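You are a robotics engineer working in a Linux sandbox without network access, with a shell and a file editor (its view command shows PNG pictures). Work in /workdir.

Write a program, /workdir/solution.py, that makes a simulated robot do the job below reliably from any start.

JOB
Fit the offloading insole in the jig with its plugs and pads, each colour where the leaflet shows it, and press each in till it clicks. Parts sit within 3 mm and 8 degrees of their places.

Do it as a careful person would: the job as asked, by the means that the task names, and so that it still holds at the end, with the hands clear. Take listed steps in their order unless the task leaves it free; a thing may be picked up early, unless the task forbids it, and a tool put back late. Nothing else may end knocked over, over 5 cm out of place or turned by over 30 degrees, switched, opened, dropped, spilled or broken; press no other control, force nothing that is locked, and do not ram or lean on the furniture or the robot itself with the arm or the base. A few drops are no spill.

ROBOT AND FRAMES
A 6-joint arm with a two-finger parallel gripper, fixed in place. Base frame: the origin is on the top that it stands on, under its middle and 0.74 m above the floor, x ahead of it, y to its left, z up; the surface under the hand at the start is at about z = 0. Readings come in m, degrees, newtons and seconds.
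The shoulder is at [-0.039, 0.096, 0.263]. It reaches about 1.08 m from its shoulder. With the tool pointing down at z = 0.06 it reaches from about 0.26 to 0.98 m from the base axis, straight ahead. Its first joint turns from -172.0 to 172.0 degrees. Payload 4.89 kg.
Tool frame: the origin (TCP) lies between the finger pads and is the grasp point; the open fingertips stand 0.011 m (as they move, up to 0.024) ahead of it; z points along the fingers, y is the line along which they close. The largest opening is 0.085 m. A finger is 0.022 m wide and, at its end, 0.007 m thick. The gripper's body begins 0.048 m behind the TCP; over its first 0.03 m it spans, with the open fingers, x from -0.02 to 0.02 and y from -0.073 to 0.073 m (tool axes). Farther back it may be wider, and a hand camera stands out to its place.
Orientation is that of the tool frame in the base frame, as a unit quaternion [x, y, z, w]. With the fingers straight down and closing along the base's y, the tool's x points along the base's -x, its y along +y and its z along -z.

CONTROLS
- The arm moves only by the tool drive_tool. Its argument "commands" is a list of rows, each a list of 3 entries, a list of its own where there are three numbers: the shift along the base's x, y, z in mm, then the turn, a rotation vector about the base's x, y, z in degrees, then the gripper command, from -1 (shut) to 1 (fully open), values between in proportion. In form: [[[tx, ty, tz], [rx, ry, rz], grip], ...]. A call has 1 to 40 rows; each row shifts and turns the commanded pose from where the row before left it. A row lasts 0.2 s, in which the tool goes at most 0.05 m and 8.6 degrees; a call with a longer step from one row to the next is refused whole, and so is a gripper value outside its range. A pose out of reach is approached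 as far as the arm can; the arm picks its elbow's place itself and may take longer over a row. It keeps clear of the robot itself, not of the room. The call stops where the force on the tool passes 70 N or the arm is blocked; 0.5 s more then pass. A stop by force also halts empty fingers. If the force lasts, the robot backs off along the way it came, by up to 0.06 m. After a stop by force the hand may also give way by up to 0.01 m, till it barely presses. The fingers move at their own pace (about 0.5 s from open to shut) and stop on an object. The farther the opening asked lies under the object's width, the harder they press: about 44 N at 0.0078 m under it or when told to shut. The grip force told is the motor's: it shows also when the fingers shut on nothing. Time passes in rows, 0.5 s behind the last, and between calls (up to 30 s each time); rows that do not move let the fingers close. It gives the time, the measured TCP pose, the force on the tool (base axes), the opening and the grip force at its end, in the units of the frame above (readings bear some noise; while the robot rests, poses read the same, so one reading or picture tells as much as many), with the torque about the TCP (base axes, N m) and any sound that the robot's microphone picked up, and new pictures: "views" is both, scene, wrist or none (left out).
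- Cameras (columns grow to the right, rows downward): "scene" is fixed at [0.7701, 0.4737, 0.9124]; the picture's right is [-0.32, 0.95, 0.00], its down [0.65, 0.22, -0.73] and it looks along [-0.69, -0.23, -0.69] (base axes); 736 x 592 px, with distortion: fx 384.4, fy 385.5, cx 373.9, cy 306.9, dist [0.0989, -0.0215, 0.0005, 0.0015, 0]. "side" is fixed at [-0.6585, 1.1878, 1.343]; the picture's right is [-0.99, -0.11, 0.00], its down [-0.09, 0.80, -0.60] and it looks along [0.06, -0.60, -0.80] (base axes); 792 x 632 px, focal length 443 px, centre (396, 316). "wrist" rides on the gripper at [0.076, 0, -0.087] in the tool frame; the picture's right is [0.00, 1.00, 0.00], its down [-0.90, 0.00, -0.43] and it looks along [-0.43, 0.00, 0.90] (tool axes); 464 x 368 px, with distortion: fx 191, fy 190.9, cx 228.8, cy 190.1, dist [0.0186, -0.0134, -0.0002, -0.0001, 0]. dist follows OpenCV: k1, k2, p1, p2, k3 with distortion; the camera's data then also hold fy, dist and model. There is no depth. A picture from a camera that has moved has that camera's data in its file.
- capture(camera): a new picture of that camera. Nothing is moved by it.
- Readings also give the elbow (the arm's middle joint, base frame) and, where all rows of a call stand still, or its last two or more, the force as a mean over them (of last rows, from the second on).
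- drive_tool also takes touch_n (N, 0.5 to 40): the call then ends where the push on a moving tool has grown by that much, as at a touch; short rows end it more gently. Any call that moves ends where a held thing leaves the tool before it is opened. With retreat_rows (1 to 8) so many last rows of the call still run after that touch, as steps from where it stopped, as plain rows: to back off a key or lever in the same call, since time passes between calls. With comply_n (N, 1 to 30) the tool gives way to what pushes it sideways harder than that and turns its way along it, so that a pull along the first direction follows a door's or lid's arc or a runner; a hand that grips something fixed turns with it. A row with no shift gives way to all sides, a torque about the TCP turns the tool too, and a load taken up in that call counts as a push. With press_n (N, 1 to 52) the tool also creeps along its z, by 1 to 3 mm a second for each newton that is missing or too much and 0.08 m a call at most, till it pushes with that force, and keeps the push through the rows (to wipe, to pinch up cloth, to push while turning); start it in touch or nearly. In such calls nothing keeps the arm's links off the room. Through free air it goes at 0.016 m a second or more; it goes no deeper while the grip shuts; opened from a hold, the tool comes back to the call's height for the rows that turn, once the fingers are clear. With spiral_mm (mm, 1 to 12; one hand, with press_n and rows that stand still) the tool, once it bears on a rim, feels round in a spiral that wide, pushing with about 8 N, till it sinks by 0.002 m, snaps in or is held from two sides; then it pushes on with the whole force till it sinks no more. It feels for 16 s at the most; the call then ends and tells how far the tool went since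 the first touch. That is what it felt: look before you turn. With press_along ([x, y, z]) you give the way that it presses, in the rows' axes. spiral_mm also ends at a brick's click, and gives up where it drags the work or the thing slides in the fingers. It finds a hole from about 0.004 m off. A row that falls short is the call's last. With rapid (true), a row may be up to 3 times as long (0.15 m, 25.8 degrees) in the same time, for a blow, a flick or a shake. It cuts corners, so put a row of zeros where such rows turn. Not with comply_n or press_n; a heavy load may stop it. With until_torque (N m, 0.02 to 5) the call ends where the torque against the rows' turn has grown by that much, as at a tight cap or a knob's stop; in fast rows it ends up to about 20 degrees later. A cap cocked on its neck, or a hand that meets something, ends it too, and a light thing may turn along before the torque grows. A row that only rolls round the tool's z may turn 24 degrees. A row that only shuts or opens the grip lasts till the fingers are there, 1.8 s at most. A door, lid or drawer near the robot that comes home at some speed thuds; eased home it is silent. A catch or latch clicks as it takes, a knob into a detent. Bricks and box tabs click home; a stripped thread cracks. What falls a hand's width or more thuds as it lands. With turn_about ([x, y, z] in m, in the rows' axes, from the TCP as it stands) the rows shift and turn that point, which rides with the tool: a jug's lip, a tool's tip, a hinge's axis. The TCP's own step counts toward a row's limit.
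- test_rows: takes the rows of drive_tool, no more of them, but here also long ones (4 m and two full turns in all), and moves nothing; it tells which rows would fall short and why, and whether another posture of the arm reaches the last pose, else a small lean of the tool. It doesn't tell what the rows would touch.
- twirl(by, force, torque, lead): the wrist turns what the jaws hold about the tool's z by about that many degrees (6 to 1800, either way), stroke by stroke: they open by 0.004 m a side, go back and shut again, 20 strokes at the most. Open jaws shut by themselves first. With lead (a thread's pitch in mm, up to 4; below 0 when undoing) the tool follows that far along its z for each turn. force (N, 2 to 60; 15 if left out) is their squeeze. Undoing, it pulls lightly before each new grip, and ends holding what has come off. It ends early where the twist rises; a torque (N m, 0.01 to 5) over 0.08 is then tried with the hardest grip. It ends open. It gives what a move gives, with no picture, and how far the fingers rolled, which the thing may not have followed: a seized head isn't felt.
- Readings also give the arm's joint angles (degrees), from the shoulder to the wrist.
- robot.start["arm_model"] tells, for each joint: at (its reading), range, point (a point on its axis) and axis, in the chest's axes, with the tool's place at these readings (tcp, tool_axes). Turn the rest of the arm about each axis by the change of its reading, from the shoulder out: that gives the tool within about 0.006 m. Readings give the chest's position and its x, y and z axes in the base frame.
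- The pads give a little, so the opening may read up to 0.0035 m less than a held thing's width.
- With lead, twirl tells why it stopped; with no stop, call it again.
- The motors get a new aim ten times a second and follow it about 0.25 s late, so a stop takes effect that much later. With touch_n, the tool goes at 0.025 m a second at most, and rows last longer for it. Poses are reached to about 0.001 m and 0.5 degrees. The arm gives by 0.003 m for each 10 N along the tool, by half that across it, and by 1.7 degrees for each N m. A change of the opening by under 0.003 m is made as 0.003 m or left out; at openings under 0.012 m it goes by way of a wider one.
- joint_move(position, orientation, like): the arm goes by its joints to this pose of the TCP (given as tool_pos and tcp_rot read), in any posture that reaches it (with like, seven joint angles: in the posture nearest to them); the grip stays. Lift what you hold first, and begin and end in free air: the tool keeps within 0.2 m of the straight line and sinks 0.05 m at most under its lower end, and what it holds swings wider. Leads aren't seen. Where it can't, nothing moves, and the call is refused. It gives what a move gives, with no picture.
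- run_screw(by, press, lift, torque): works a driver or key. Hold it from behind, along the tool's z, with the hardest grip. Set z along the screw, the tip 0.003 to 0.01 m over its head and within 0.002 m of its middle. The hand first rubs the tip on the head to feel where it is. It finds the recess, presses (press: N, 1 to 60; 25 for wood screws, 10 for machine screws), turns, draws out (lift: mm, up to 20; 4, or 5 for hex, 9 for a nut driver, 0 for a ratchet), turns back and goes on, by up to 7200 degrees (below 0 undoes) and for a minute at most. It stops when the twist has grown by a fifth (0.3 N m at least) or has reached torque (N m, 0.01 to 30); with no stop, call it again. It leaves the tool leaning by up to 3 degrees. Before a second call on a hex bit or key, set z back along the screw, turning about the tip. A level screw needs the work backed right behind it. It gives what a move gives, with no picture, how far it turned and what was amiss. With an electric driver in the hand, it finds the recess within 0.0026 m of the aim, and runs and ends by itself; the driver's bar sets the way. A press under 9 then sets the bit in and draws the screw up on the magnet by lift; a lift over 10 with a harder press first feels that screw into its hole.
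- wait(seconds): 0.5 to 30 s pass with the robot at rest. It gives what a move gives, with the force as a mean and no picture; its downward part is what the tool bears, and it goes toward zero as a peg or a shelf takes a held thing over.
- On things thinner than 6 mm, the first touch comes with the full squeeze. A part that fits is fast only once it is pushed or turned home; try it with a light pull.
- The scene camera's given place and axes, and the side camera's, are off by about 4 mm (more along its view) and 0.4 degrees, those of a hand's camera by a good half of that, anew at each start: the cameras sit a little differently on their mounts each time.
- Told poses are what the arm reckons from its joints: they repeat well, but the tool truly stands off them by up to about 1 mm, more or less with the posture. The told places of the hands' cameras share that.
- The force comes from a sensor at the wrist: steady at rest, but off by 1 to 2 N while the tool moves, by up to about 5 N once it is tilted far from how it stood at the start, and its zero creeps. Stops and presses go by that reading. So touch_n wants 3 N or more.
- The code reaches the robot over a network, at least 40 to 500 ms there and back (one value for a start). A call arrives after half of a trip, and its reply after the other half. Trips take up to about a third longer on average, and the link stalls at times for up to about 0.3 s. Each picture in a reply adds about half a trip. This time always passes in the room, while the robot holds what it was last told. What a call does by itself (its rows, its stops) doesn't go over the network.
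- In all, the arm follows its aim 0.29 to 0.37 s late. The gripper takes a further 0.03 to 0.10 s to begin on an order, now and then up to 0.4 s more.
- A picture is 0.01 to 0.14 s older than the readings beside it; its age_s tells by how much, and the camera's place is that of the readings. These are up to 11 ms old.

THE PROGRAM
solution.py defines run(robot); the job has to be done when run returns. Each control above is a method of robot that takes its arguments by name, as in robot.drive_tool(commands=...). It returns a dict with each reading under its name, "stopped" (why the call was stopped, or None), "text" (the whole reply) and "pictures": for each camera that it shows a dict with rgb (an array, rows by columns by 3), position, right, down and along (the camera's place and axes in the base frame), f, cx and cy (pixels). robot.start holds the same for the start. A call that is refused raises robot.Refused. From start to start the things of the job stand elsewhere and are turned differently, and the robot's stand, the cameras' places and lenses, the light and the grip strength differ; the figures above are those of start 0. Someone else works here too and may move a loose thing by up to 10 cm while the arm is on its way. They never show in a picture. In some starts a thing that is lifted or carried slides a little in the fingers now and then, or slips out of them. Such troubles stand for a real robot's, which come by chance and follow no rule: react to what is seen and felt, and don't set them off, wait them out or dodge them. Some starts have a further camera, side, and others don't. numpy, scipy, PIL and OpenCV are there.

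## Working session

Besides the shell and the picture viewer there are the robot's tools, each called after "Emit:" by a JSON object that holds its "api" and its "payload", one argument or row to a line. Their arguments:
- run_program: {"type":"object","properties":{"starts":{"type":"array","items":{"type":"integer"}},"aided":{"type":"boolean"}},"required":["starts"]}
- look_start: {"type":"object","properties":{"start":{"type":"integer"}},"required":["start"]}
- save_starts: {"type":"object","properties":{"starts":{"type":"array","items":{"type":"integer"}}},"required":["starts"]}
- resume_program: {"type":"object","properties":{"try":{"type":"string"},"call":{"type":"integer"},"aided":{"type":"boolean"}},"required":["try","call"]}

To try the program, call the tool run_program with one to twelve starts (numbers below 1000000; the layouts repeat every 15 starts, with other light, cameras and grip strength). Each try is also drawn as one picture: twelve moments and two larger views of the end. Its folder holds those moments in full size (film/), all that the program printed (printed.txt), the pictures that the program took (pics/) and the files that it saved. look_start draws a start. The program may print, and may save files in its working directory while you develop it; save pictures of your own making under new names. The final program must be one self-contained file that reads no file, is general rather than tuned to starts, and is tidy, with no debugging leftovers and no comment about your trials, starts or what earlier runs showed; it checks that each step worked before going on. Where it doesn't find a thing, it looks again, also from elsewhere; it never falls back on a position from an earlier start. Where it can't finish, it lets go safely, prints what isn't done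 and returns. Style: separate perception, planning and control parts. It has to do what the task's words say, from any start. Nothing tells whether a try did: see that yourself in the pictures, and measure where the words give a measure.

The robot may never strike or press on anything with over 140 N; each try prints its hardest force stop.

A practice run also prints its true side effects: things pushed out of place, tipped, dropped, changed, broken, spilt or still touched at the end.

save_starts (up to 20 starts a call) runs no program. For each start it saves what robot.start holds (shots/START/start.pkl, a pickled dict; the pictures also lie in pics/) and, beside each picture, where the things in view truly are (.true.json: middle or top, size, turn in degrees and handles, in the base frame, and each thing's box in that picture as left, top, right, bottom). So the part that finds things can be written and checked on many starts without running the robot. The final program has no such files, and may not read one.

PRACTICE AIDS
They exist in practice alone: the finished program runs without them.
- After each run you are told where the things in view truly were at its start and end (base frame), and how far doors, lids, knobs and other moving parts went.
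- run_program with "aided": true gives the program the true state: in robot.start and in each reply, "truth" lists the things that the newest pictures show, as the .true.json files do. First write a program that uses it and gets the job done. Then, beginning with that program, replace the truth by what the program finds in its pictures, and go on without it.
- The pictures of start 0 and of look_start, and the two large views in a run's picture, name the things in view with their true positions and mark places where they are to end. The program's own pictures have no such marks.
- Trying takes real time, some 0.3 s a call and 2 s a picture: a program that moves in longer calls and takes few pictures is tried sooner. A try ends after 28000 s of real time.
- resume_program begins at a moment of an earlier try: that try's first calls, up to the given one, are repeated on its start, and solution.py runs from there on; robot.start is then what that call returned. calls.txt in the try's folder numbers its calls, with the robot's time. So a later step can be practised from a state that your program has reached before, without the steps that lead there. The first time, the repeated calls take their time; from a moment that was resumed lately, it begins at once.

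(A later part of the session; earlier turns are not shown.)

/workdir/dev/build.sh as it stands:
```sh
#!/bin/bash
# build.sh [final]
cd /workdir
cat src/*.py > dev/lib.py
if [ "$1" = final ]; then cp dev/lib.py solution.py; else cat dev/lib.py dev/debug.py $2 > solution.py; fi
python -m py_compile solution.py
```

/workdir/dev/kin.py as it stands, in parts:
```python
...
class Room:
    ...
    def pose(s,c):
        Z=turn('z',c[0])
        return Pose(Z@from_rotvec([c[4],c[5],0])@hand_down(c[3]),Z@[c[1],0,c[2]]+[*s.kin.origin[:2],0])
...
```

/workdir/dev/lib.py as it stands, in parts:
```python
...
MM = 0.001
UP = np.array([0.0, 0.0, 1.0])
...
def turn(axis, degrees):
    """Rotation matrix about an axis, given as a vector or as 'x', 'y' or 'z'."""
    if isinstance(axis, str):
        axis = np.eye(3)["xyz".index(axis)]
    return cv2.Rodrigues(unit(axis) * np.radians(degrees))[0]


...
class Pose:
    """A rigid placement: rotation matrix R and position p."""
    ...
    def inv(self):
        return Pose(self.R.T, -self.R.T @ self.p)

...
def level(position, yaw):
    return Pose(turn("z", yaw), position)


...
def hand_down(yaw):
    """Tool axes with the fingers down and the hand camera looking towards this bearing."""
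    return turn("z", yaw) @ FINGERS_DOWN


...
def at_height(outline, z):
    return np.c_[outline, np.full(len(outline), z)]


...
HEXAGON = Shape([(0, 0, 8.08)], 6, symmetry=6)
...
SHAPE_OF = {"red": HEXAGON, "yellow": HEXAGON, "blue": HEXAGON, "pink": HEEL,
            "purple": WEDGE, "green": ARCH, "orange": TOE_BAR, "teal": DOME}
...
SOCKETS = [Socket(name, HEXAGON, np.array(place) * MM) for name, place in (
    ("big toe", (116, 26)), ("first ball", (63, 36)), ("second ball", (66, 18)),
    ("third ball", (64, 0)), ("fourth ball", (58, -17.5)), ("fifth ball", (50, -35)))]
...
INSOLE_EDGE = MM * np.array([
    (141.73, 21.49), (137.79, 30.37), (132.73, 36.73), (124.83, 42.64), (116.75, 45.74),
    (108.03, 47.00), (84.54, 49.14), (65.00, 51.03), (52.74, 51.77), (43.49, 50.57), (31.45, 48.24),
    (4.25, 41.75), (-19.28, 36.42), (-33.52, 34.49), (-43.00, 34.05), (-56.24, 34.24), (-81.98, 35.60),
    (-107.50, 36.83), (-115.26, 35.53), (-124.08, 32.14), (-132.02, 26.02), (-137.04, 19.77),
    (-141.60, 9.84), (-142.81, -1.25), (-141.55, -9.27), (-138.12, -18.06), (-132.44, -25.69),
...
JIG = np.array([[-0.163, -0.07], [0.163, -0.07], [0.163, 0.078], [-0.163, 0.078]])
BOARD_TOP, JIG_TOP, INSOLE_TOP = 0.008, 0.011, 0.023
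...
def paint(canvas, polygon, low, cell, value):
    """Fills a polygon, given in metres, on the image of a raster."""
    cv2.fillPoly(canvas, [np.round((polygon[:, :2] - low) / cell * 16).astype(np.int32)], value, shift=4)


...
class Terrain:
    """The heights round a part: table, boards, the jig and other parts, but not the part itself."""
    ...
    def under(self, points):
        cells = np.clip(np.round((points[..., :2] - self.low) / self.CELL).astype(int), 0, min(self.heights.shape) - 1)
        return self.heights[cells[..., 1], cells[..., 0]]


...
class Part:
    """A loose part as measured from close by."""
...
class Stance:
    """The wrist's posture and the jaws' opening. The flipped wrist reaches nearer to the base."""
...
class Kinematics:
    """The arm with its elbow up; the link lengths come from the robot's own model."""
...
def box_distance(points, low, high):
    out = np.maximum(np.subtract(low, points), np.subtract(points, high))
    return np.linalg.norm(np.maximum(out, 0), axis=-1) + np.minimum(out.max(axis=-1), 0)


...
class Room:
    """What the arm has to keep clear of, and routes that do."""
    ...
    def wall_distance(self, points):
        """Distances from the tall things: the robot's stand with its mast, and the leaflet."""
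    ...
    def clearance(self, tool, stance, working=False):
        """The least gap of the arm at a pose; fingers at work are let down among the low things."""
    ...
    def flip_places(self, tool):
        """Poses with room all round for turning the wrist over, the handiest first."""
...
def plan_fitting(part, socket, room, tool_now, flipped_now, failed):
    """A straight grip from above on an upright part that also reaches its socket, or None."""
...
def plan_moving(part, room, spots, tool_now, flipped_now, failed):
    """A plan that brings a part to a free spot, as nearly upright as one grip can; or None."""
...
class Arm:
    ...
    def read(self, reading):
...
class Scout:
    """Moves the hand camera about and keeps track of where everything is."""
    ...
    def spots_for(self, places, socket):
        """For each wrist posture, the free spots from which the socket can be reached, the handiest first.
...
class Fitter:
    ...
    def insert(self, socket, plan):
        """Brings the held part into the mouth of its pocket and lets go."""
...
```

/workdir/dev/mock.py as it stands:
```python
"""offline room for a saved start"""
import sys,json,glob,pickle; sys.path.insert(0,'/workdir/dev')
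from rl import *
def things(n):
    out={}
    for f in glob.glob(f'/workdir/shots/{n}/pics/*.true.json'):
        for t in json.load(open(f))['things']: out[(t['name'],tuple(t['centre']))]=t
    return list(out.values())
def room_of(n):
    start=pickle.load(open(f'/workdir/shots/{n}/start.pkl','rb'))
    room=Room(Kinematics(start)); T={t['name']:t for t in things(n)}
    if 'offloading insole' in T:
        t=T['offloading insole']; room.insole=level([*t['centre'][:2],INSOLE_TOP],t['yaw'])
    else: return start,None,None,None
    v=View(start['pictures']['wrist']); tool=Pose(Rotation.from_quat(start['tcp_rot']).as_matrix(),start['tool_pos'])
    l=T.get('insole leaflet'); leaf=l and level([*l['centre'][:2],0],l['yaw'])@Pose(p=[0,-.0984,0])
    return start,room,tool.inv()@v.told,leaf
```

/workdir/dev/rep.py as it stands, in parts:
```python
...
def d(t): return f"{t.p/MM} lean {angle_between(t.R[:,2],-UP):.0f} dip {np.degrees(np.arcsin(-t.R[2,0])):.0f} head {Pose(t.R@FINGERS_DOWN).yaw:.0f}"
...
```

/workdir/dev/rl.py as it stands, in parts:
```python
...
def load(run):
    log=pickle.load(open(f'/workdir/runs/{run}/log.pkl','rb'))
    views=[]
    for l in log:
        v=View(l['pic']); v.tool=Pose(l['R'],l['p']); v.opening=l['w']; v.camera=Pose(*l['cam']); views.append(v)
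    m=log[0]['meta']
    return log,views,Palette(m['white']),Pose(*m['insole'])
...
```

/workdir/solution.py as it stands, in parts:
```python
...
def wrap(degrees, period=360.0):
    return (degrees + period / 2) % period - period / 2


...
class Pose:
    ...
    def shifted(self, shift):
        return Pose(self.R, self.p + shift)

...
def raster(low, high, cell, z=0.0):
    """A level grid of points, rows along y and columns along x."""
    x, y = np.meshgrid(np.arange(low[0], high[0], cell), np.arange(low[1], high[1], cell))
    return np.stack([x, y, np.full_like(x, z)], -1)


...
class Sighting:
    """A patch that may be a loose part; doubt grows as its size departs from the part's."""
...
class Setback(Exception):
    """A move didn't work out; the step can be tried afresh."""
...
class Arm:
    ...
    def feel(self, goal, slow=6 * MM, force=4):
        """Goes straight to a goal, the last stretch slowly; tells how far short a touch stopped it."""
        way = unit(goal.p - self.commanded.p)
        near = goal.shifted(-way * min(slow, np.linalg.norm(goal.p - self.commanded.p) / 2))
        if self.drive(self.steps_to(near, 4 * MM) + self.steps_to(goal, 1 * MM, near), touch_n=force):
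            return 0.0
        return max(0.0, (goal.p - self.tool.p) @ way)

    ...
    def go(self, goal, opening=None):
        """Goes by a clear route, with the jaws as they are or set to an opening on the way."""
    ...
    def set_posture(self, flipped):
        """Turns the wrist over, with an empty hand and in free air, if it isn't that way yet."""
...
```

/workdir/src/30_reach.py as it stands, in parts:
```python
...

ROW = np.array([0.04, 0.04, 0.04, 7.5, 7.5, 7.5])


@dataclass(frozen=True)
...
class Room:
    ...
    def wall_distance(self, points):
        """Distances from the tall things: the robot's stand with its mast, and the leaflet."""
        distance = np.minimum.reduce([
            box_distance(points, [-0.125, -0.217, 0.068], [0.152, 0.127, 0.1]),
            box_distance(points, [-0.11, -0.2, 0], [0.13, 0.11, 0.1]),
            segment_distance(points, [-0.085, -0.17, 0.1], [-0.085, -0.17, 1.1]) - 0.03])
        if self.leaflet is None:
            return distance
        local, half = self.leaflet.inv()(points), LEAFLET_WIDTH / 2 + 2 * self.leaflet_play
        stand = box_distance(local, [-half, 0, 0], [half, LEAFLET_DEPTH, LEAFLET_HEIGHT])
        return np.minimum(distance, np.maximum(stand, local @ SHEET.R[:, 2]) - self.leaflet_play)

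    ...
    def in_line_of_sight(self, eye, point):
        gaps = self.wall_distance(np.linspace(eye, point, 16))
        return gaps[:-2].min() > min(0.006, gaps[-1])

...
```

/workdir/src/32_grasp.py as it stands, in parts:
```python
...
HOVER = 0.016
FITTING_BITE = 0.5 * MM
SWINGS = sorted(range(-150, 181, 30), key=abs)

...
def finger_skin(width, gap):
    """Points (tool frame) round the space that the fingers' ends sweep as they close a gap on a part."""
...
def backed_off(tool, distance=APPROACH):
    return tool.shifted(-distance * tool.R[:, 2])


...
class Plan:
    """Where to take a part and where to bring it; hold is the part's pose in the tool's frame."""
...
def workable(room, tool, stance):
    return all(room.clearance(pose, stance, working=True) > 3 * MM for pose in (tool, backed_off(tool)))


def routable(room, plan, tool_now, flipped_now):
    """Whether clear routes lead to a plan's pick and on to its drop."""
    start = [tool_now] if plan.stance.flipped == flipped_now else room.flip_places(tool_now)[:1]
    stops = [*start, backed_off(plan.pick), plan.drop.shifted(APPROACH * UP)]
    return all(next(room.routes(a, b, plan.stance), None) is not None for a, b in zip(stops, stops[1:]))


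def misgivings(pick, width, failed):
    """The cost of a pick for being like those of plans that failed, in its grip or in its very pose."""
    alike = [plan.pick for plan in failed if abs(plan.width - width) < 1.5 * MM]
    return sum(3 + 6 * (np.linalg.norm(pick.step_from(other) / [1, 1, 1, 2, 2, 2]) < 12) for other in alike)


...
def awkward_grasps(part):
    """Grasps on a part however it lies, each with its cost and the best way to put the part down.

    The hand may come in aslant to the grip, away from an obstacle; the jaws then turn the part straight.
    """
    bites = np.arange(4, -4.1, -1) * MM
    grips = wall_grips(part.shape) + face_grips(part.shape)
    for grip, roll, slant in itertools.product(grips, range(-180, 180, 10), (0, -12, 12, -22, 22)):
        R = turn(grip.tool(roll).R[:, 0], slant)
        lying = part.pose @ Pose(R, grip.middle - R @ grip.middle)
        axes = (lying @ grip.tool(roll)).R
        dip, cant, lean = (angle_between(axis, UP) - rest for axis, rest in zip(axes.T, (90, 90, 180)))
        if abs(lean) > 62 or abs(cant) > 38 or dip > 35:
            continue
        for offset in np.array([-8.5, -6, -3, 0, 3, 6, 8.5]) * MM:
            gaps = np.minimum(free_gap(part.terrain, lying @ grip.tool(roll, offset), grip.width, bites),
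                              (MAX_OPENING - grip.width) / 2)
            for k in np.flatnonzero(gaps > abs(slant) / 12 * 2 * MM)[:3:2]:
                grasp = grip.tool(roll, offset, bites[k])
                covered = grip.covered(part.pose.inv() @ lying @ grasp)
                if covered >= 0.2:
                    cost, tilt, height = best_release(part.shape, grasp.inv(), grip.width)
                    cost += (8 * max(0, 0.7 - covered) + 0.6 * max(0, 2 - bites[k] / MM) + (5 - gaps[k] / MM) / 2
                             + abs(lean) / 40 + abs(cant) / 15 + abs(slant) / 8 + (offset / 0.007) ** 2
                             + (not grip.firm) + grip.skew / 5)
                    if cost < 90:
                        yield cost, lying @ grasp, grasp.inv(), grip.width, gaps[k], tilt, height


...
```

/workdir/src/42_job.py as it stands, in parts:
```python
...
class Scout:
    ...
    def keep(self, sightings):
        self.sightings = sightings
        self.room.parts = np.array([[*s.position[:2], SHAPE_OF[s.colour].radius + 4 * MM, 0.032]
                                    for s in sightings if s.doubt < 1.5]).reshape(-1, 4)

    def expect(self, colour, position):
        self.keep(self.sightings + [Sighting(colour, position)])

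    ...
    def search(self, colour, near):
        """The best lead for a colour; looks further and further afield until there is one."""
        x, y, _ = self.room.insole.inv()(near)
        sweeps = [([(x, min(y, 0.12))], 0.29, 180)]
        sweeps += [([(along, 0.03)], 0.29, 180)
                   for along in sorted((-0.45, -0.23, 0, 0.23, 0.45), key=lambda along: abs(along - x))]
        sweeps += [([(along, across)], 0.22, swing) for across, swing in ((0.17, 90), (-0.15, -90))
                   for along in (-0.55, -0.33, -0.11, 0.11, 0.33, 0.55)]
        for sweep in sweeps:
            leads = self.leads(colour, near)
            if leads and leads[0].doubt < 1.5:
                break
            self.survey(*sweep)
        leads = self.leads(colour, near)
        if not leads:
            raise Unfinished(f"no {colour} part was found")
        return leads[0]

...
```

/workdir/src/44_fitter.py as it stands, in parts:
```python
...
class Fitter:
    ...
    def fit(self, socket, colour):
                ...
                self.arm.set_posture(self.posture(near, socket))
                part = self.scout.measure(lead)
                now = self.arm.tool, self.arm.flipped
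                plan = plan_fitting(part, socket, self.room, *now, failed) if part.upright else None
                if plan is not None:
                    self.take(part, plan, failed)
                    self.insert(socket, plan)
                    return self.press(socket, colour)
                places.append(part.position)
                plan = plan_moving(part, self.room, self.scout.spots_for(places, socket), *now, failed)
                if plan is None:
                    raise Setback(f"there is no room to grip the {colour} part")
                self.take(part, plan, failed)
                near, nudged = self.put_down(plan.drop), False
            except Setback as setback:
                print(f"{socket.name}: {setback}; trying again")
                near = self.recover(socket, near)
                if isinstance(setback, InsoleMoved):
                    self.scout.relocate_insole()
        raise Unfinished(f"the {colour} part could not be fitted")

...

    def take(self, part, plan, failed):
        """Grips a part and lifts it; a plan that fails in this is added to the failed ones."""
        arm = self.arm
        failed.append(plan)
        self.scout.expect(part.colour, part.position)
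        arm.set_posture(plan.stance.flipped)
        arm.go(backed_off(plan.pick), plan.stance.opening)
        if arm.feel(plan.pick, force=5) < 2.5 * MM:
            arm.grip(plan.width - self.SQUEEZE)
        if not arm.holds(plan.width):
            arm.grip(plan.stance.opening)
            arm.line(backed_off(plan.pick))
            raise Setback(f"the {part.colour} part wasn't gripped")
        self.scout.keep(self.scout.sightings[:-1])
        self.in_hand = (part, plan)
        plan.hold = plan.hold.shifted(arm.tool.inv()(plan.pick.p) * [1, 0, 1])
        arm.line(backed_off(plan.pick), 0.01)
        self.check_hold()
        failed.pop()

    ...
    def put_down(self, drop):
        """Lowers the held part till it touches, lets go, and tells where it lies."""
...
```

View /workdir/pics/v.png

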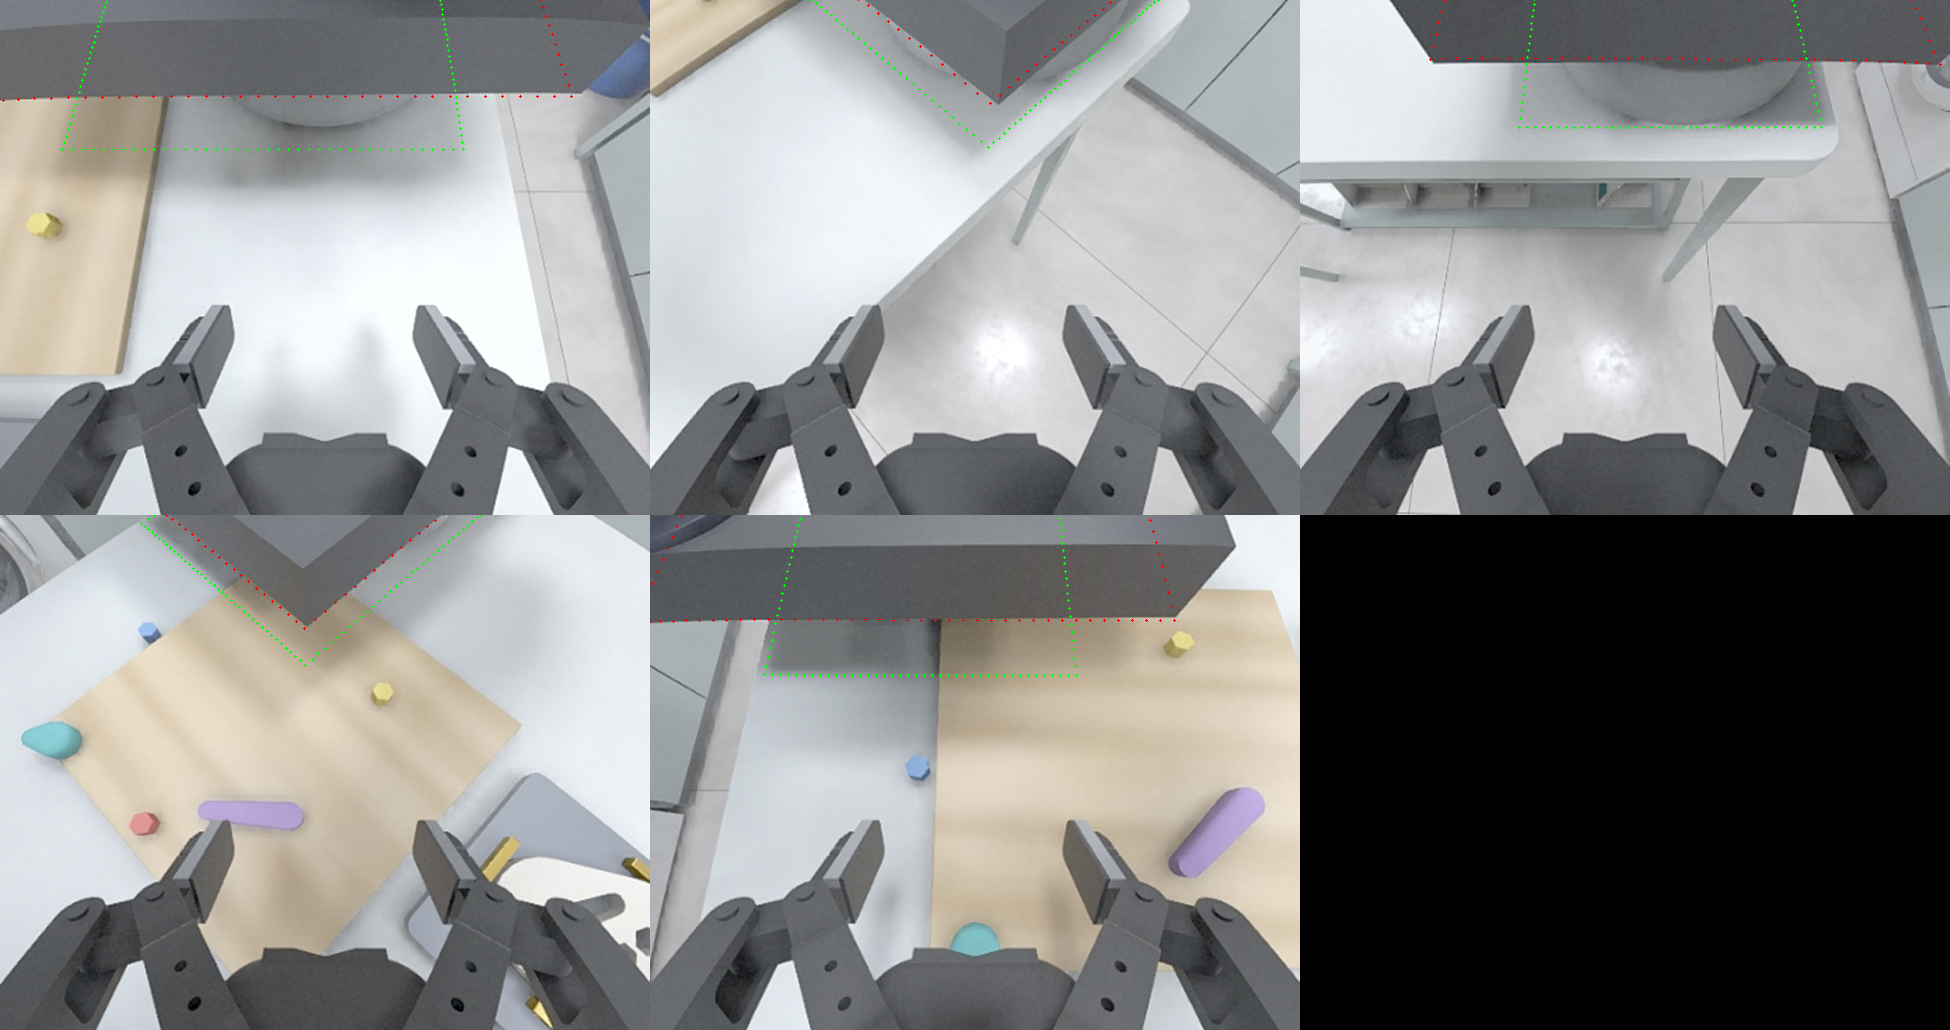

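```bash
cd /workdir && cat > dev/synth.py <<'E'
"""synthetic layouts: is there a plan for a part moved by 6-10 cm?"""
import sys,time,importlib; sys.path.insert(0,'/workdir/dev')
from mock import *
LAY={ # insole, leaflet middle, boards
0:((.221,.23,-90),(.537,.215,-90),[(.26,-.092,-90),(.263,.574,-93)]),
1:((.221,.23,-90),(.528,.228,-86),[(.26,-.092,-90),(.256,.565,-93)]),
2:((.221,.43,-90),(.525,.464,-89),[(.26,.108,-90),(.259,.763,-87)]),
3:((.329,-.48,90),(.012,-.444,89),[(.309,-.154,96),(.294,-.795,90)]),
4:((.48,-.221,180),(.452,-.542,179),[(.158,-.26,180),(.812,-.27,-175)]),
5:((.107,.572,-135),(.333,.364,-140),[(-.131,.307,-136),(.362,.772,-135)]),
6:((.48,-.221,180),(.481,-.52,177),[(.158,-.26,180),(.802,-.26,180)]),
7:((.43,-.221,180),(.41,-.521,-177),[(.115,-.258,180),(.752,-.26,180)]),
8:((.425,.112,-135),(.633,-.123,-136),[(.224,-.138,-135),(.687,.322,-144)]),
9:((.48,-.221,180),(.507,-.533,178),[(.158,-.26,180),(.802,-.26,180)])}
ORDER='pink green purple teal orange red yellow blue blue yellow red'.split()
PARTS={
0:[(.375,.432),(.398,.647),(.304,-.144),(.383,-.205),(.245,.624),(.263,-.038),(.289,.59),(.326,-.199),(.189,.498),(.185,-.052),(.192,.633)],
1:[(.328,.611),(.399,.572),(.307,-.144),(.36,.048),(.221,.613),(.384,-.013),(.319,.689),(.348,-.236),(.183,.489),(.185,-.052),(.127,.637)],
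2:[(.307,.865),(.303,.783),(.328,.101),(.401,-.017),(.234,.879),(.388,.077),(.352,.89),(.305,-.036),(.193,.679),(.185,.148),(.081,.711)],
3:[(.244,-.813),(.145,-.908),(.26,-.223),(.255,-.055),(.325,-.847),(.145,-.292),(.206,-.685),(.174,-.139),(.364,-.715),(.388,-.186),(.404,-.857)],
4:[(.871,-.283),(.835,-.409),(.184,-.39),(.284,-.346),(.934,-.169),(.063,-.263),(.946,-.372),(.143,-.265),(.726,-.208),(.198,-.185),(.873,-.232)],
6:[(.679,-.347),(.767,-.432),(.138,-.385),(.116,-.325),(.921,-.207),(.878,-.095),(.932,-.261),(.722,-.19),(.722,-.19),(.198,-.185),(.878,-.095)],
7:[(.869,-.403),(.789,-.404),(.16,-.369),(.071,-.35),(.822,-.217),(-.015,-.313),(.621,-.368),(.145,-.265),(.672,-.19),(.155,-.183),(.879,-.227)],
9:[(.942,-.308),(.653,-.376),(.197,-.319),(.047,-.386),(.916,-.152),(.148,-.375),(.881,-.349),(.012,-.276),(.722,-.19),(.198,-.185),(.901,-.232)]}
BOARD=np.array([[-.134,-.135],[.134,-.135],[.134,.135],[-.134,.135]])
START=pickle.load(open('/workdir/shots/0/start.pkl','rb'))
class World:
    def __init__(s,L):
        i,l,b=LAY[L]; s.room=Room(Kinematics(START)); s.room.insole=s.insole=level([*i[:2],INSOLE_TOP],i[2])
        s.room.leaflet=level([*l[:2],0],l[2])@Pose(p=[0,-.0984,0]); s.room.leaflet_play=3*MM
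        s.boards=[level([*x[:2],0],x[2])(at_height(BOARD,0)) for x in b]
        class A: room=s.room
        s.scout=Scout(A)
        places=[(x,.14,0) for x in(-.1,-.05,0,.05,.1)]+[(sd*x,y,BOARD_TOP) for sd in(-1,1) for x in(.25,.31,.37) for y in(-.04,.01,.06,.11)]
        s.scout.spots=[p for p in (s.insole([x,y,z-INSOLE_TOP]) for x,y,z in places) if s.room.wall_distance((p*[1,1,0]+.08*UP)[None])[0]>.05]
        s.tool=Pose(hand_down(i[2]+90),s.insole.p+.15*UP)
        s.flipped=s.room.clearance(s.tool,Stance(False))<.005
        if s.flipped and s.room.clearance(s.tool,Stance(True))<.005: s.tool=s.room.flip_places(s.tool)[0]; s.flipped=False
    def board_depth(s,p): return max(cv2.pointPolygonTest(np.float32(b[:,:2]),(float(p[0]),float(p[1])),True) for b in s.boards)
    def part(s,colour,xy,yaw):
        sh=SHAPE_OF[colour]; on=s.board_depth(xy)>0; pose=level([*xy,BOARD_TOP*on],yaw); pts=pose(sh.points)
        if not on and max(map(s.board_depth,pts))>0: return None
        if np.linalg.norm(pts[:,:2],axis=1).min()<.108: return None
        q=s.insole.inv()(pts)
        if ((np.abs(q[:,0])<.163)&(q[:,1]>-.07)&(q[:,1]<.078)).any(): return None
        q=s.room.leaflet.inv()(pts)
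        if ((np.abs(q[:,0])<.21)&(q[:,1]>0)&(q[:,1]<.2)).any(): return None
        t=Terrain.__new__(Terrain); t.low=pose.p[:2]-t.REACH; h=np.zeros((180,180),np.float32)
        for b in s.boards: paint(h,b,t.low,t.CELL,BOARD_TOP)
        paint(h,s.insole(at_height(JIG,0)),t.low,t.CELL,JIG_TOP); paint(h,s.insole(at_height(INSOLE_EDGE*[1.06,1.15],0)),t.low,t.CELL,INSOLE_TOP)
        t.heights=cv2.dilate(h,cv2.getStructuringElement(cv2.MORPH_ELLIPSE,(5,5)))
        return Part(colour,sh,pose,t,True)
    def socket(s,part): return [k for k in SOCKETS if k.shape is part.shape][-1]
    def plan(s,part):
        k=s.socket(part)
        p=plan_fitting(part,k,s.room,s.tool,s.flipped,[])
        if p: return 'fit',p
        p=plan_moving(part,s.room,s.scout.spots_for([part.position],k),s.tool,s.flipped,[])
        return ('move',p) if p else ('NONE',None)
def samples(L,n):
    w=World(L); rng=np.random.default_rng(L)
    for c,xy in zip(ORDER,PARTS[L]):
        k=0
        for _ in range(200):
            a=rng.uniform(0,2*np.pi); p=np.array(xy)+rng.uniform(.06,.1)*np.array([np.cos(a),np.sin(a)]); yaw=rng.uniform(0,360)
            part=w.part(c,p,yaw)
            if part is None or (w.board_depth(p)>0)!=(w.board_depth(xy)>0): continue
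            yield w,part; k+=1
            if k==n: break
if __name__=='__main__':
    for L in eval(sys.argv[1]):
        for w,part in samples(L,int(sys.argv[2])):
            t=time.time(); kind,p=w.plan(part)
            print(L,kind,part.colour,'%.4f %.4f %.1f'%(*part.pose.p[:2],part.pose.yaw),'edge %.0f plate %.0f'%(w.board_depth(part.pose.p)/MM,box_distance(part.pose.p[:2],[-.125,-.217],[.152,.127])/MM),'t %.1f'%(time.time()-t),flush=True)
E
cd dev && export OMP_NUM_THREADS=1 OPENBLAS_NUM_THREADS=1; (timeout 560 python3 synth.py "[0,2,4,7]" 10 > /tmp/s_old_a.txt 2>&1 &) ; timeout 560 python3 synth.py "[1,3,6,9]" 10 > /tmp/s_old_b.txt 2>&1; sleep 5; cat /tmp/s_old_?.txt | awk '{print $2}' | sort | uniq -c; grep -h NONE /tmp/s_old_?.txt; tail -n 2 /tmp/s_old_?.txt
```

```text
     16 NONE
    662 fit
    202 move
4 NONE red 0.0692 -0.1779 58.6 edge 45 plate -39 t 3.1
4 NONE red 0.0589 -0.2003 4.5 edge 35 plate -17 t 3.4
4 NONE yellow 0.1223 -0.1271 -1.6 edge 2 plate -30 t 3.2
4 NONE yellow 0.1116 -0.1753 -59.8 edge 50 plate -40 t 3.0
7 NONE blue 0.0762 -0.2012 -77.3 edge 78 plate -16 t 2.9
1 NONE yellow 0.1348 0.0011 -101.9 edge 10 plate -17 t 2.3
1 NONE yellow 0.1398 0.0347 -12.2 edge 7 plate -12 t 2.4
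3 NONE red 0.1688 -0.1999 167.0 edge -9 plate 17 t 2.0
6 NONE yellow 0.1255 -0.1655 132.8 edge 40 plate -26 t 2.9
6 NONE yellow 0.1218 -0.2075 5.7 edge 82 plate -10 t 3.3
6 NONE yellow 0.1049 -0.1628 -175.7 edge 38 plate -47 t 3.0
9 NONE blue 0.0012 -0.2069 169.9 edge -23 plate -10 t 2.3
9 NONE blue -0.0455 -0.2063 -178.2 edge -70 plate -11 t 3.0
9 NONE blue -0.0247 -0.2018 148.7 edge -49 plate -15 t 3.0
9 NONE yellow 0.1363 -0.1341 159.9 edge 9 plate -16 t 2.9
9 NONE yellow 0.1084 -0.1706 16.6 edge 46 plate -44 t 3.1
==> /tmp/s_old_a.txt <==
7 fit red 0.8598 -0.2893 -66.6 edge 26 plate 711 t 0.0
7 fit red 0.7897 -0.2560 30.4 edge 96 plate 639 t 0.0

==> /tmp/s_old_b.txt <==
9 fit red 0.8072 -0.2244 -160.1 edge 99 plate 655 t 0.0
9 fit red 0.8159 -0.2190 59.2 edge 94 plate 664 t 0.0
```

```bash
cd /workdir && python3 - <<'E'
def sub(path, old, new):
    s=open(path).read(); assert s.count(old)==1,(path,old,s.count(old)); open(path,'w').write(s.replace(old,new))
sub('src/30_reach.py','''            box_distance(points, [-0.11, -0.2, 0], [0.13, 0.11, 0.1]),
''','''            np.maximum(np.hypot(points[:, 0], points[:, 1]) - 0.108, points[:, 2] - 0.1),
''')
sub('src/30_reach.py','''the robot's stand with its mast, and the leaflet."""''','''the plate, foot and mast of the robot's stand, and the leaflet."""''')
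E
dev/build.sh final; cat > dev/t30.py <<'E'
from synth import *
from rep import d
cases=[l.split() for f in sys.argv[1:] for l in open(f) if 'NONE' in l]
cases+=[['9','','blue',x,-.21,yaw] for x in(.008,.012) for yaw in(0,15,30,45)]
W={}
for L,_,c,x,y,yaw,*_ in cases:
    w=W.setdefault(L,None) or World(int(L)); W[L]=w
    part=w.part(c,np.array([float(x),float(y)]),float(yaw)); t=time.time(); kind,p=w.plan(part)
    print(L,c,x,y,yaw,'edge %.0f'%(w.board_depth(part.pose.p)/MM),kind,p and f"{d(p.pick)} flipped {p.stance.flipped} -> tilt {(p.drop@p.hold).tilt:.0f} clear {w.room.clearance(p.pick,p.stance,True):.3f}",'t %.1f'%(time.time()-t),flush=True)
E
cd dev; python3 t30.py /tmp/s_old_?.txt
```

```text
4 red 0.0692 -0.1779 58.6 edge 45 NONE None t 3.0
4 red 0.0589 -0.2003 4.5 edge 35 move [  59.96 -213.82   32.71] lean 50 dip -50 head -86 flipped False -> tilt 0 clear 0.004 t 2.4
4 yellow 0.1223 -0.1271 -1.6 edge 2 move [ 135.19 -127.46   30.76] lean 60 dip -60 head -2 flipped False -> tilt 0 clear 0.003 t 2.5
4 yellow 0.1116 -0.1753 -59.8 edge 50 NONE None t 3.0
7 blue 0.0762 -0.2012 -77.3 edge 78 move [  79.04 -213.78   30.76] lean 60 dip -60 head -77 flipped False -> tilt 0 clear 0.007 t 2.5
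1 yellow 0.1348 0.0011 -101.9 edge 10 move [147.06   5.11  30.76] lean 60 dip -60 head 18 flipped False -> tilt 0 clear 0.004 t 2.3
1 yellow 0.1398 0.0347 -12.2 edge 7 move [153.1   31.82  32.75] lean 50 dip -50 head -12 flipped False -> tilt 0 clear 0.004 t 2.4
3 red 0.1688 -0.1999 167.0 edge -9 NONE None t 1.9
6 yellow 0.1255 -0.1655 132.8 edge 41 move [ 141.24 -166.79   32.01] lean 61 dip -60 head 6 flipped False -> tilt 0 clear 0.004 t 2.8
6 yellow 0.1218 -0.2075 5.7 edge 82 move [ 129.74 -218.55   32.75] lean 50 dip -50 head -54 flipped False -> tilt 0 clear 0.004 t 2.6
6 yellow 0.1049 -0.1628 -175.7 edge 38 NONE None t 3.0
9 blue 0.0012 -0.2069 169.9 edge -23 move [  -1.19 -220.29   26.38] lean 40 dip -40 head -100 flipped True -> tilt 0 clear 0.005 t 3.2
9 blue -0.0455 -0.2063 -178.2 edge -69 move [ -37.79 -218.73   23.76] lean 60 dip -60 head -58 flipped False -> tilt 0 clear 0.003 t 2.5
9 blue -0.0247 -0.2018 148.7 edge -49 move [ -16.27 -217.2    22.57] lean 60 dip -60 head -61 flipped False -> tilt 0 clear 0.005 t 2.8
9 yellow 0.1363 -0.1341 159.9 edge 9 move [ 148.41 -138.53   30.76] lean 60 dip -60 head -20 flipped False -> tilt 0 clear 0.004 t 2.4
9 yellow 0.1084 -0.1706 16.6 edge 46 NONE None t 2.7
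9 blue 0.008 -0.21 0 edge -16 NONE None t 2.0
9 blue 0.008 -0.21 15 edge -16 NONE None t 2.2
9 blue 0.008 -0.21 30 edge -16 NONE None t 2.1
9 blue 0.008 -0.21 45 edge -16 NONE None t 2.1
9 blue 0.012 -0.21 0 edge -12 NONE None t 1.7
9 blue 0.012 -0.21 15 edge -12 NONE None t 1.7
9 blue 0.012 -0.21 30 edge -12 NONE None t 1.7
9 blue 0.012 -0.21 45 edge -12 NONE None t 1.7
```

```bash
cd /workdir; cat > dev/t31.py <<'E'
from synth import *
def dropped(w,colour,x,y,yaw,side=False):
    sh=SHAPE_OF[colour]; p=w.insole([x,y,0]); R=turn('z',yaw)@(turn('x',90) if side else np.eye(3))
    t=Terrain.__new__(Terrain); t.low=p[:2]-t.REACH; h=np.zeros((180,180),np.float32)
    for b in w.boards: paint(h,b,t.low,t.CELL,BOARD_TOP)
    paint(h,w.insole(at_height(JIG,0)),t.low,t.CELL,JIG_TOP); g=h.copy(); paint(g,w.insole(at_height(INSOLE_EDGE,0)),t.low,t.CELL,INSOLE_TOP)
    t.heights=g; pts=(sh.points-sh.centre)@R.T; u=t.under(pts+p); z=t.under(p)
    if u.max()>z+1e-4: return None
    paint(h,w.insole(at_height(INSOLE_EDGE*[1.06,1.15],0)),t.low,t.CELL,INSOLE_TOP)
    t.heights=cv2.dilate(h,cv2.getStructuringElement(cv2.MORPH_ELLIPSE,(5,5)))
    return Part(colour,sh,Pose(R,np.r_[p[:2],z-pts[:,2].min()]-R@sh.centre),t,True)
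if __name__=='__main__':
    w=World(int(sys.argv[1])); rng=np.random.default_rng(0); side=int(sys.argv[2])
    for name,line in (('along y=0',[(x,0) for x in np.arange(.14,.2,.003)]),('along y=.05',[(x,.05) for x in np.arange(-.2,-.12,.004)]),('across x=0',[(0,y) for y in np.arange(.04,.1,.004)]),('across x=.06',[(.06,y) for y in np.arange(-.09,-.05,.004)])):
        out=[]
        for x,y in line:
            part=dropped(w,'red',x,y,rng.uniform(0,360),side)
            if part: out.append('%.0f,%.0f z%.0f %s'%(x/MM,y/MM,part.pose(HEXAGON.points)[:,2].min()/MM,w.plan(part)[0]))
        print(name,' | '.join(out),flush=True)
E
cd dev; export OMP_NUM_THREADS=1 OPENBLAS_NUM_THREADS=1; (python3 t31.py 3 1 > /tmp/side.txt &); python3 t31.py 3 0; sleep 20; echo SIDE; cat /tmp/side.txt; awk '$10<0' /tmp/s_old_?.txt | wc -l
```

```text
along y=0 140,0 z23 fit | 152,0 z11 NONE | 155,0 z11 move | 158,0 z11 move | 161,0 z11 move | 173,0 z0 move | 176,0 z0 move | 179,0 z0 move | 182,0 z0 move | 185,0 z0 move | 194,0 z8 fit | 197,0 z8 fit
along y=.05 -200,50 z8 fit | -196,50 z8 fit | -192,50 z8 fit | -188,50 z8 fit | -184,50 z8 fit | -172,50 z0 move | -160,50 z11 fit | -156,50 z11 fit | -152,50 z11 fit | -148,50 z11 fit | -144,50 z11 move | -140,50 z11 move | -136,50 z11 move | -132,50 z11 move | -128,50 z11 move | -124,50 z11 move | -120,50 z11 move
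across x=0 0,40 z23 fit | 0,52 z11 NONE | 0,56 z11 move | 0,60 z11 move | 0,64 z11 move | 0,68 z11 fit | 0,72 z11 fit | 0,76 z11 fit | 0,88 z0 move | 0,92 z0 fit | 0,96 z0 fit
across x=.06 60,-90 z0 fit | 60,-86 z0 move | 60,-82 z0 move | 60,-70 z11 move | 60,-66 z11 move | 60,-62 z11 NONE
SIDE
along y=0 140,0 z23 move | 149,0 z11 NONE | 152,0 z11 NONE | 155,0 z11 move | 158,0 z11 move | 161,0 z11 move | 173,0 z0 move | 176,0 z0 move | 179,0 z0 move | 182,0 z0 move | 194,0 z8 move | 197,0 z8 move
along y=.05 -200,50 z8 move | -196,50 z8 move | -192,50 z8 move | -188,50 z8 move | -184,50 z8 move | -172,50 z0 move | -160,50 z11 move | -156,50 z11 move | -152,50 z11 move | -148,50 z11 move | -144,50 z11 move | -140,50 z11 move | -136,50 z11 move | -132,50 z11 move | -128,50 z11 move | -124,50 z11 move | -120,50 z11 move
across x=0 0,40 z23 move | 0,52 z11 NONE | 0,56 z11 NONE | 0,60 z11 move | 0,64 z11 move | 0,68 z11 move | 0,72 z11 move | 0,76 z11 move | 0,88 z0 move | 0,92 z0 move | 0,96 z0 move
22
```

```bash
cd /workdir && python3 - <<'E'
def sub(path, old, new):
    s=open(path).read(); assert s.count(old)==1,(path,old,s.count(old)); open(path,'w').write(s.replace(old,new))
sub('src/32_grasp.py','if abs(lean) > 62 or','if abs(lean) > 72 or')
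sub('src/32_grasp.py','''FITTING_BITE = 0.5 * MM
''','''STROKE = 0.06
FITTING_BITE = 0.5 * MM
''')
open('src/32_grasp.py','a').write('''

def open_bearings(part, room):
    """The bearings along which a part can slide for a stroke, each with how hemmed in it then is."""
    corners = part.pose(part.shape.points)
    floor, core = corners[:, 2].min() + 3 * MM, (corners + part.position) / 2
    around = raster([-0.03, -0.03], [0.031, 0.031], 3 * MM)
    for bearing in range(0, 360, 10):
        track = np.linspace(0, STROKE * turn("z", bearing)[:, 0], 21)
        end = part.position + track[-1]
        if part.terrain.under(core + track[1:, None]).max() < floor:
            headroom = room.wall_distance(np.array([[*end[:2], 0.08]]))[0]
            yield bearing, 10 * np.mean(part.terrain.under(end + around) > floor) + max(0.0, 0.08 - headroom) / 0.005


def plan_pushing(part, room, tool_now, flipped_now, failed):
    """A stroke of the shut fingertips, from pick to drop, that slides a part into the open; or None."""
    corners, options = part.pose(part.shape.points), []
    for (bearing, hemmed), swing, tilt in itertools.product(open_bearings(part, room), SWINGS, range(-60, 41, 20)):
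        way, side, _ = turn("z", bearing).T
        R = hand_down(bearing + swing) @ turn("y", -tilt)
        for height, aside in itertools.product(np.array([3, 6]) * MM, np.array([0, -4, 4]) * MM):
            tool = Pose(R, (corners[:, 2].min() + height - (finger_skin(0, 0) @ R[2]).min()) * UP)
            skin = tool(finger_skin(0, 0))
            blade = skin[skin[:, 2] < corners[:, 2].max() + MM]
            front = blade[blade @ way > (blade @ way).max() - 8 * MM]
            shift = (((corners @ way).min() - (blade @ way).max() - 2 * MM) * way
                     + ((part.position - front.mean(axis=0)) @ side + aside) * side)
            swept = skin + shift + np.linspace(0, STROKE * way, 13)[:, None]
            if (swept[..., 2] - part.terrain.under(swept)).min() > MM:
                pick = tool.shifted(shift)
                cost = (hemmed + (height + abs(aside)) / (3 * MM) + abs(tilt) / 40 + abs(wrap(swing, 90)) / 15
                        + misgivings(pick, 0, failed))
                options += [(cost + 2.5 * (flipped != flipped_now),
                             Plan(pick, pick.shifted(STROKE * way), pick.inv() @ part.pose, 0, Stance(flipped, 0)))
                            for flipped in (False, True)]
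    options.sort(key=lambda option: option[0])
    return next((plan for _, plan in options if all(workable(room, Pose(plan.pick.R, point), plan.stance)
                                                    for point in np.linspace(plan.pick.p, plan.drop.p, 5))
                 and routable(room, plan, tool_now, flipped_now)), None)
''')
sub('src/44_fitter.py','''                places.append(part.position)
                plan = plan_moving(part, self.room, self.scout.spots_for(places, socket), *now, failed)
                if plan is None:
                    raise Setback(f"there is no room to grip the {colour} part")
                self.take(part, plan, failed)
                near, nudged = self.put_down(plan.drop), False
''','''                places.append(part.position)
                near, nudged = self.rearrange(part, self.scout.spots_for(places, socket), failed), False
''')
sub('src/44_fitter.py','''    def take(self, part, plan, failed):
''','''    def rearrange(self, part, spots, failed):
        """Carries an awkward part to a free spot, or slides it into the open; tells where it then lies."""
        now = self.arm.tool, self.arm.flipped
        plan = plan_moving(part, self.room, spots, *now, failed)
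        if plan is not None:
            self.take(part, plan, failed)
            return self.put_down(plan.drop)
        plan = plan_pushing(part, self.room, *now, failed)
        if plan is None:
            raise Setback(f"there is no room to grip the {part.colour} part")
        failed.append(plan)
        return self.push(part, plan)

    def push(self, part, plan):
        """Slides a part with the shut fingertips, stopping at any resistance; tells where it then lies."""
        arm = self.arm
        self.scout.expect(part.colour, part.position)
        arm.set_posture(plan.stance.flipped)
        arm.go(backed_off(plan.pick), plan.stance.opening)
        if arm.feel(plan.pick, force=5) < 2.5 * MM:
            arm.feel(plan.drop, 0, 6)
        place = arm.tool(plan.hold(part.shape.centre))
        arm.line(backed_off(arm.commanded), 0.01)
        self.scout.keep(self.scout.sightings[:-1] + [Sighting(part.colour, place)])
        return place

    def take(self, part, plan, failed):
''')
sub('src/30_reach.py','''        gaps = self.wall_distance(np.linspace(eye, point, 16))
        return gaps[:-2].min() > min(0.006, gaps[-1])''','''        gaps = self.wall_distance(np.linspace(eye, point, 32))
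        return gaps[:-4].min() > min(0.006, gaps[-1])''')
sub('src/30_reach.py','''ROW = np.array([0.04, 0.04, 0.04, 7.5, 7.5, 7.5])
''','''ROW = np.array([0.04, 0.04, 0.04, 7.5, 7.5, 7.5])
UNDER_THE_STAND = np.array([(0.12, 0.09, 0), (0.125, -0.04, 0), (0.115, -0.18, 0), (0, -0.18, 0), (-0.09, 0.09, 0)])
''')
sub('src/42_job.py','''        sweeps += [([(along, 0.03)], 0.29, 180)
                   for along in sorted((-0.45, -0.23, 0, 0.23, 0.45), key=lambda along: abs(along - x))]
''','''        places = [(along, 0.03) for along in (-0.45, -0.23, 0, 0.23, 0.45)]
        places += [place[:2] for place in self.room.insole.inv()(UNDER_THE_STAND) if place[1] > -0.15]
        sweeps += [([place], 0.29, 180) for place in sorted(places, key=lambda p: np.hypot(p[0] - x, p[1] - y))]
''')
sub('dev/synth.py','''        return ('move',p) if p else ('NONE',None)''','''        if p: return 'move',p
        p=plan_pushing(part,s.room,s.tool,s.flipped,[])
        return ('push',p) if p else ('NONE',None)''')
sub('dev/t30.py','''flipped {p.stance.flipped} ->''','''flipped {p.stance.flipped} to {(p.drop@p.hold).p/MM} ->''')
E
dev/build.sh final; awk 'length>120 {print FILENAME": "FNR": "length}' solution.py; cd dev; export OMP_NUM_THREADS=1 OPENBLAS_NUM_THREADS=1; (python3 t31.py 3 0 > /tmp/side.txt 2>&1 &); python3 t30.py /tmp/s_old_?.txt; sleep 10; cat /tmp/side.txt
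```

```text
4 red 0.0692 -0.1779 58.6 edge 45 move [  68.82 -193.54   28.24] lean 70 dip -70 head -91 flipped False to [ 229.5  -281.82    9.04] -> tilt 10 clear 0.009 t 2.8
4 red 0.0589 -0.2003 4.5 edge 35 move [  59.96 -213.82   32.71] lean 50 dip -50 head -86 flipped False to [ 230. -281.    8.] -> tilt 0 clear 0.004 t 2.7
4 yellow 0.1223 -0.1271 -1.6 edge 2 move [ 135.19 -127.46   30.76] lean 60 dip -60 head -2 flipped False to [ 230. -281.    8.] -> tilt 0 clear 0.003 t 2.6
4 yellow 0.1116 -0.1753 -59.8 edge 50 move [ 119.5  -188.87   28.26] lean 70 dip -70 head -60 flipped False to [ 230.83 -281.47    9.2 ] -> tilt 10 clear 0.007 t 2.9
7 blue 0.0762 -0.2012 -77.3 edge 78 move [  79.04 -213.78   30.76] lean 60 dip -60 head -77 flipped False to [ 180. -281.    8.] -> tilt 0 clear 0.007 t 2.7
1 yellow 0.1348 0.0011 -101.9 edge 10 move [147.06   5.11  30.76] lean 60 dip -60 head 18 flipped False to [281. -20.   8.] -> tilt 0 clear 0.004 t 2.6
1 yellow 0.1398 0.0347 -12.2 edge 7 move [153.1   31.82  32.75] lean 50 dip -50 head -12 flipped False to [281. -20.   8.] -> tilt 0 clear 0.004 t 2.6
3 red 0.1688 -0.1999 167.0 edge -9 push [ 174.65 -179.67   31.15] lean 40 dip 40 head 180 flipped False to [ 168.8 -259.9   -0. ] -> tilt 0 clear 0.019 t 2.9
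6 yellow 0.1255 -0.1655 132.8 edge 41 move [ 136.17 -177.02   28.26] lean 70 dip -70 head -47 flipped False to [ 230.91 -281.28    9.2 ] -> tilt 10 clear 0.008 t 2.9
6 yellow 0.1218 -0.2075 5.7 edge 82 move [ 129.74 -218.55   32.75] lean 50 dip -50 head -54 flipped False to [ 230. -281.    8.] -> tilt 0 clear 0.004 t 2.7
6 yellow 0.1049 -0.1628 -175.7 edge 38 move [ 122.32 -166.04   28.78] lean 70 dip -70 head -4 flipped False to [ 230.95 -281.07    9.2 ] -> tilt 10 clear 0.006 t 2.7
9 blue 0.0012 -0.2069 169.9 edge -23 move [  -1.19 -220.29   26.38] lean 40 dip -40 head -100 flipped True to [ 230. -181.    8.] -> tilt 0 clear 0.005 t 3.3
9 blue -0.0455 -0.2063 -178.2 edge -69 move [ -37.79 -218.73   23.76] lean 60 dip -60 head -58 flipped False to [ 170. -281.    8.] -> tilt 0 clear 0.003 t 2.6
9 blue -0.0247 -0.2018 148.7 edge -49 move [ -25.06 -217.49   20.26] lean 70 dip -70 head -91 flipped False to [ 169.98 -281.95    9.2 ] -> tilt 10 clear 0.004 t 2.7
9 yellow 0.1363 -0.1341 159.9 edge 9 move [ 148.41 -138.53   30.76] lean 60 dip -60 head -20 flipped False to [ 230. -281.    8.] -> tilt 0 clear 0.004 t 2.5
9 yellow 0.1084 -0.1706 16.6 edge 46 move [ 112.87 -185.59   28.24] lean 70 dip -70 head -73 flipped False to [ 229.78 -281.93    9.04] -> tilt 10 clear 0.004 t 2.8
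9 blue 0.008 -0.21 0 edge -16 NONE None t 4.8
9 blue 0.008 -0.21 15 edge -16 NONE None t 4.8
9 blue 0.008 -0.21 30 edge -16 NONE None t 4.9
9 blue 0.008 -0.21 45 edge -16 NONE None t 4.7
9 blue 0.012 -0.21 0 edge -12 NONE None t 3.8
9 blue 0.012 -0.21 15 edge -12 NONE None t 3.6
9 blue 0.012 -0.21 30 edge -12 NONE None t 3.8
9 blue 0.012 -0.21 45 edge -12 NONE None t 3.7
along y=0 140,0 z23 fit | 152,0 z11 NONE | 155,0 z11 move | 158,0 z11 move | 161,0 z11 move | 173,0 z0 move | 176,0 z0 move | 179,0 z0 move | 182,0 z0 move | 185,0 z0 move | 194,0 z8 fit | 197,0 z8 fit
along y=.05 -200,50 z8 fit | -196,50 z8 fit | -192,50 z8 fit | -188,50 z8 fit | -184,50 z8 fit | -172,50 z0 move | -160,50 z11 fit | -156,50 z11 fit | -152,50 z11 fit | -148,50 z11 fit | -144,50 z11 move | -140,50 z11 move | -136,50 z11 move | -132,50 z11 move | -128,50 z11 move | -124,50 z11 move | -120,50 z11 move
across x=0 0,40 z23 fit | 0,52 z11 NONE | 0,56 z11 move | 0,60 z11 move | 0,64 z11 move | 0,68 z11 fit | 0,72 z11 fit | 0,76 z11 fit | 0,88 z0 move | 0,92 z0 fit | 0,96 z0 fit
across x=.06 60,-90 z0 fit | 60,-86 z0 move | 60,-82 z0 move | 60,-70 z11 move | 60,-66 z11 move | 60,-62 z11 move
```

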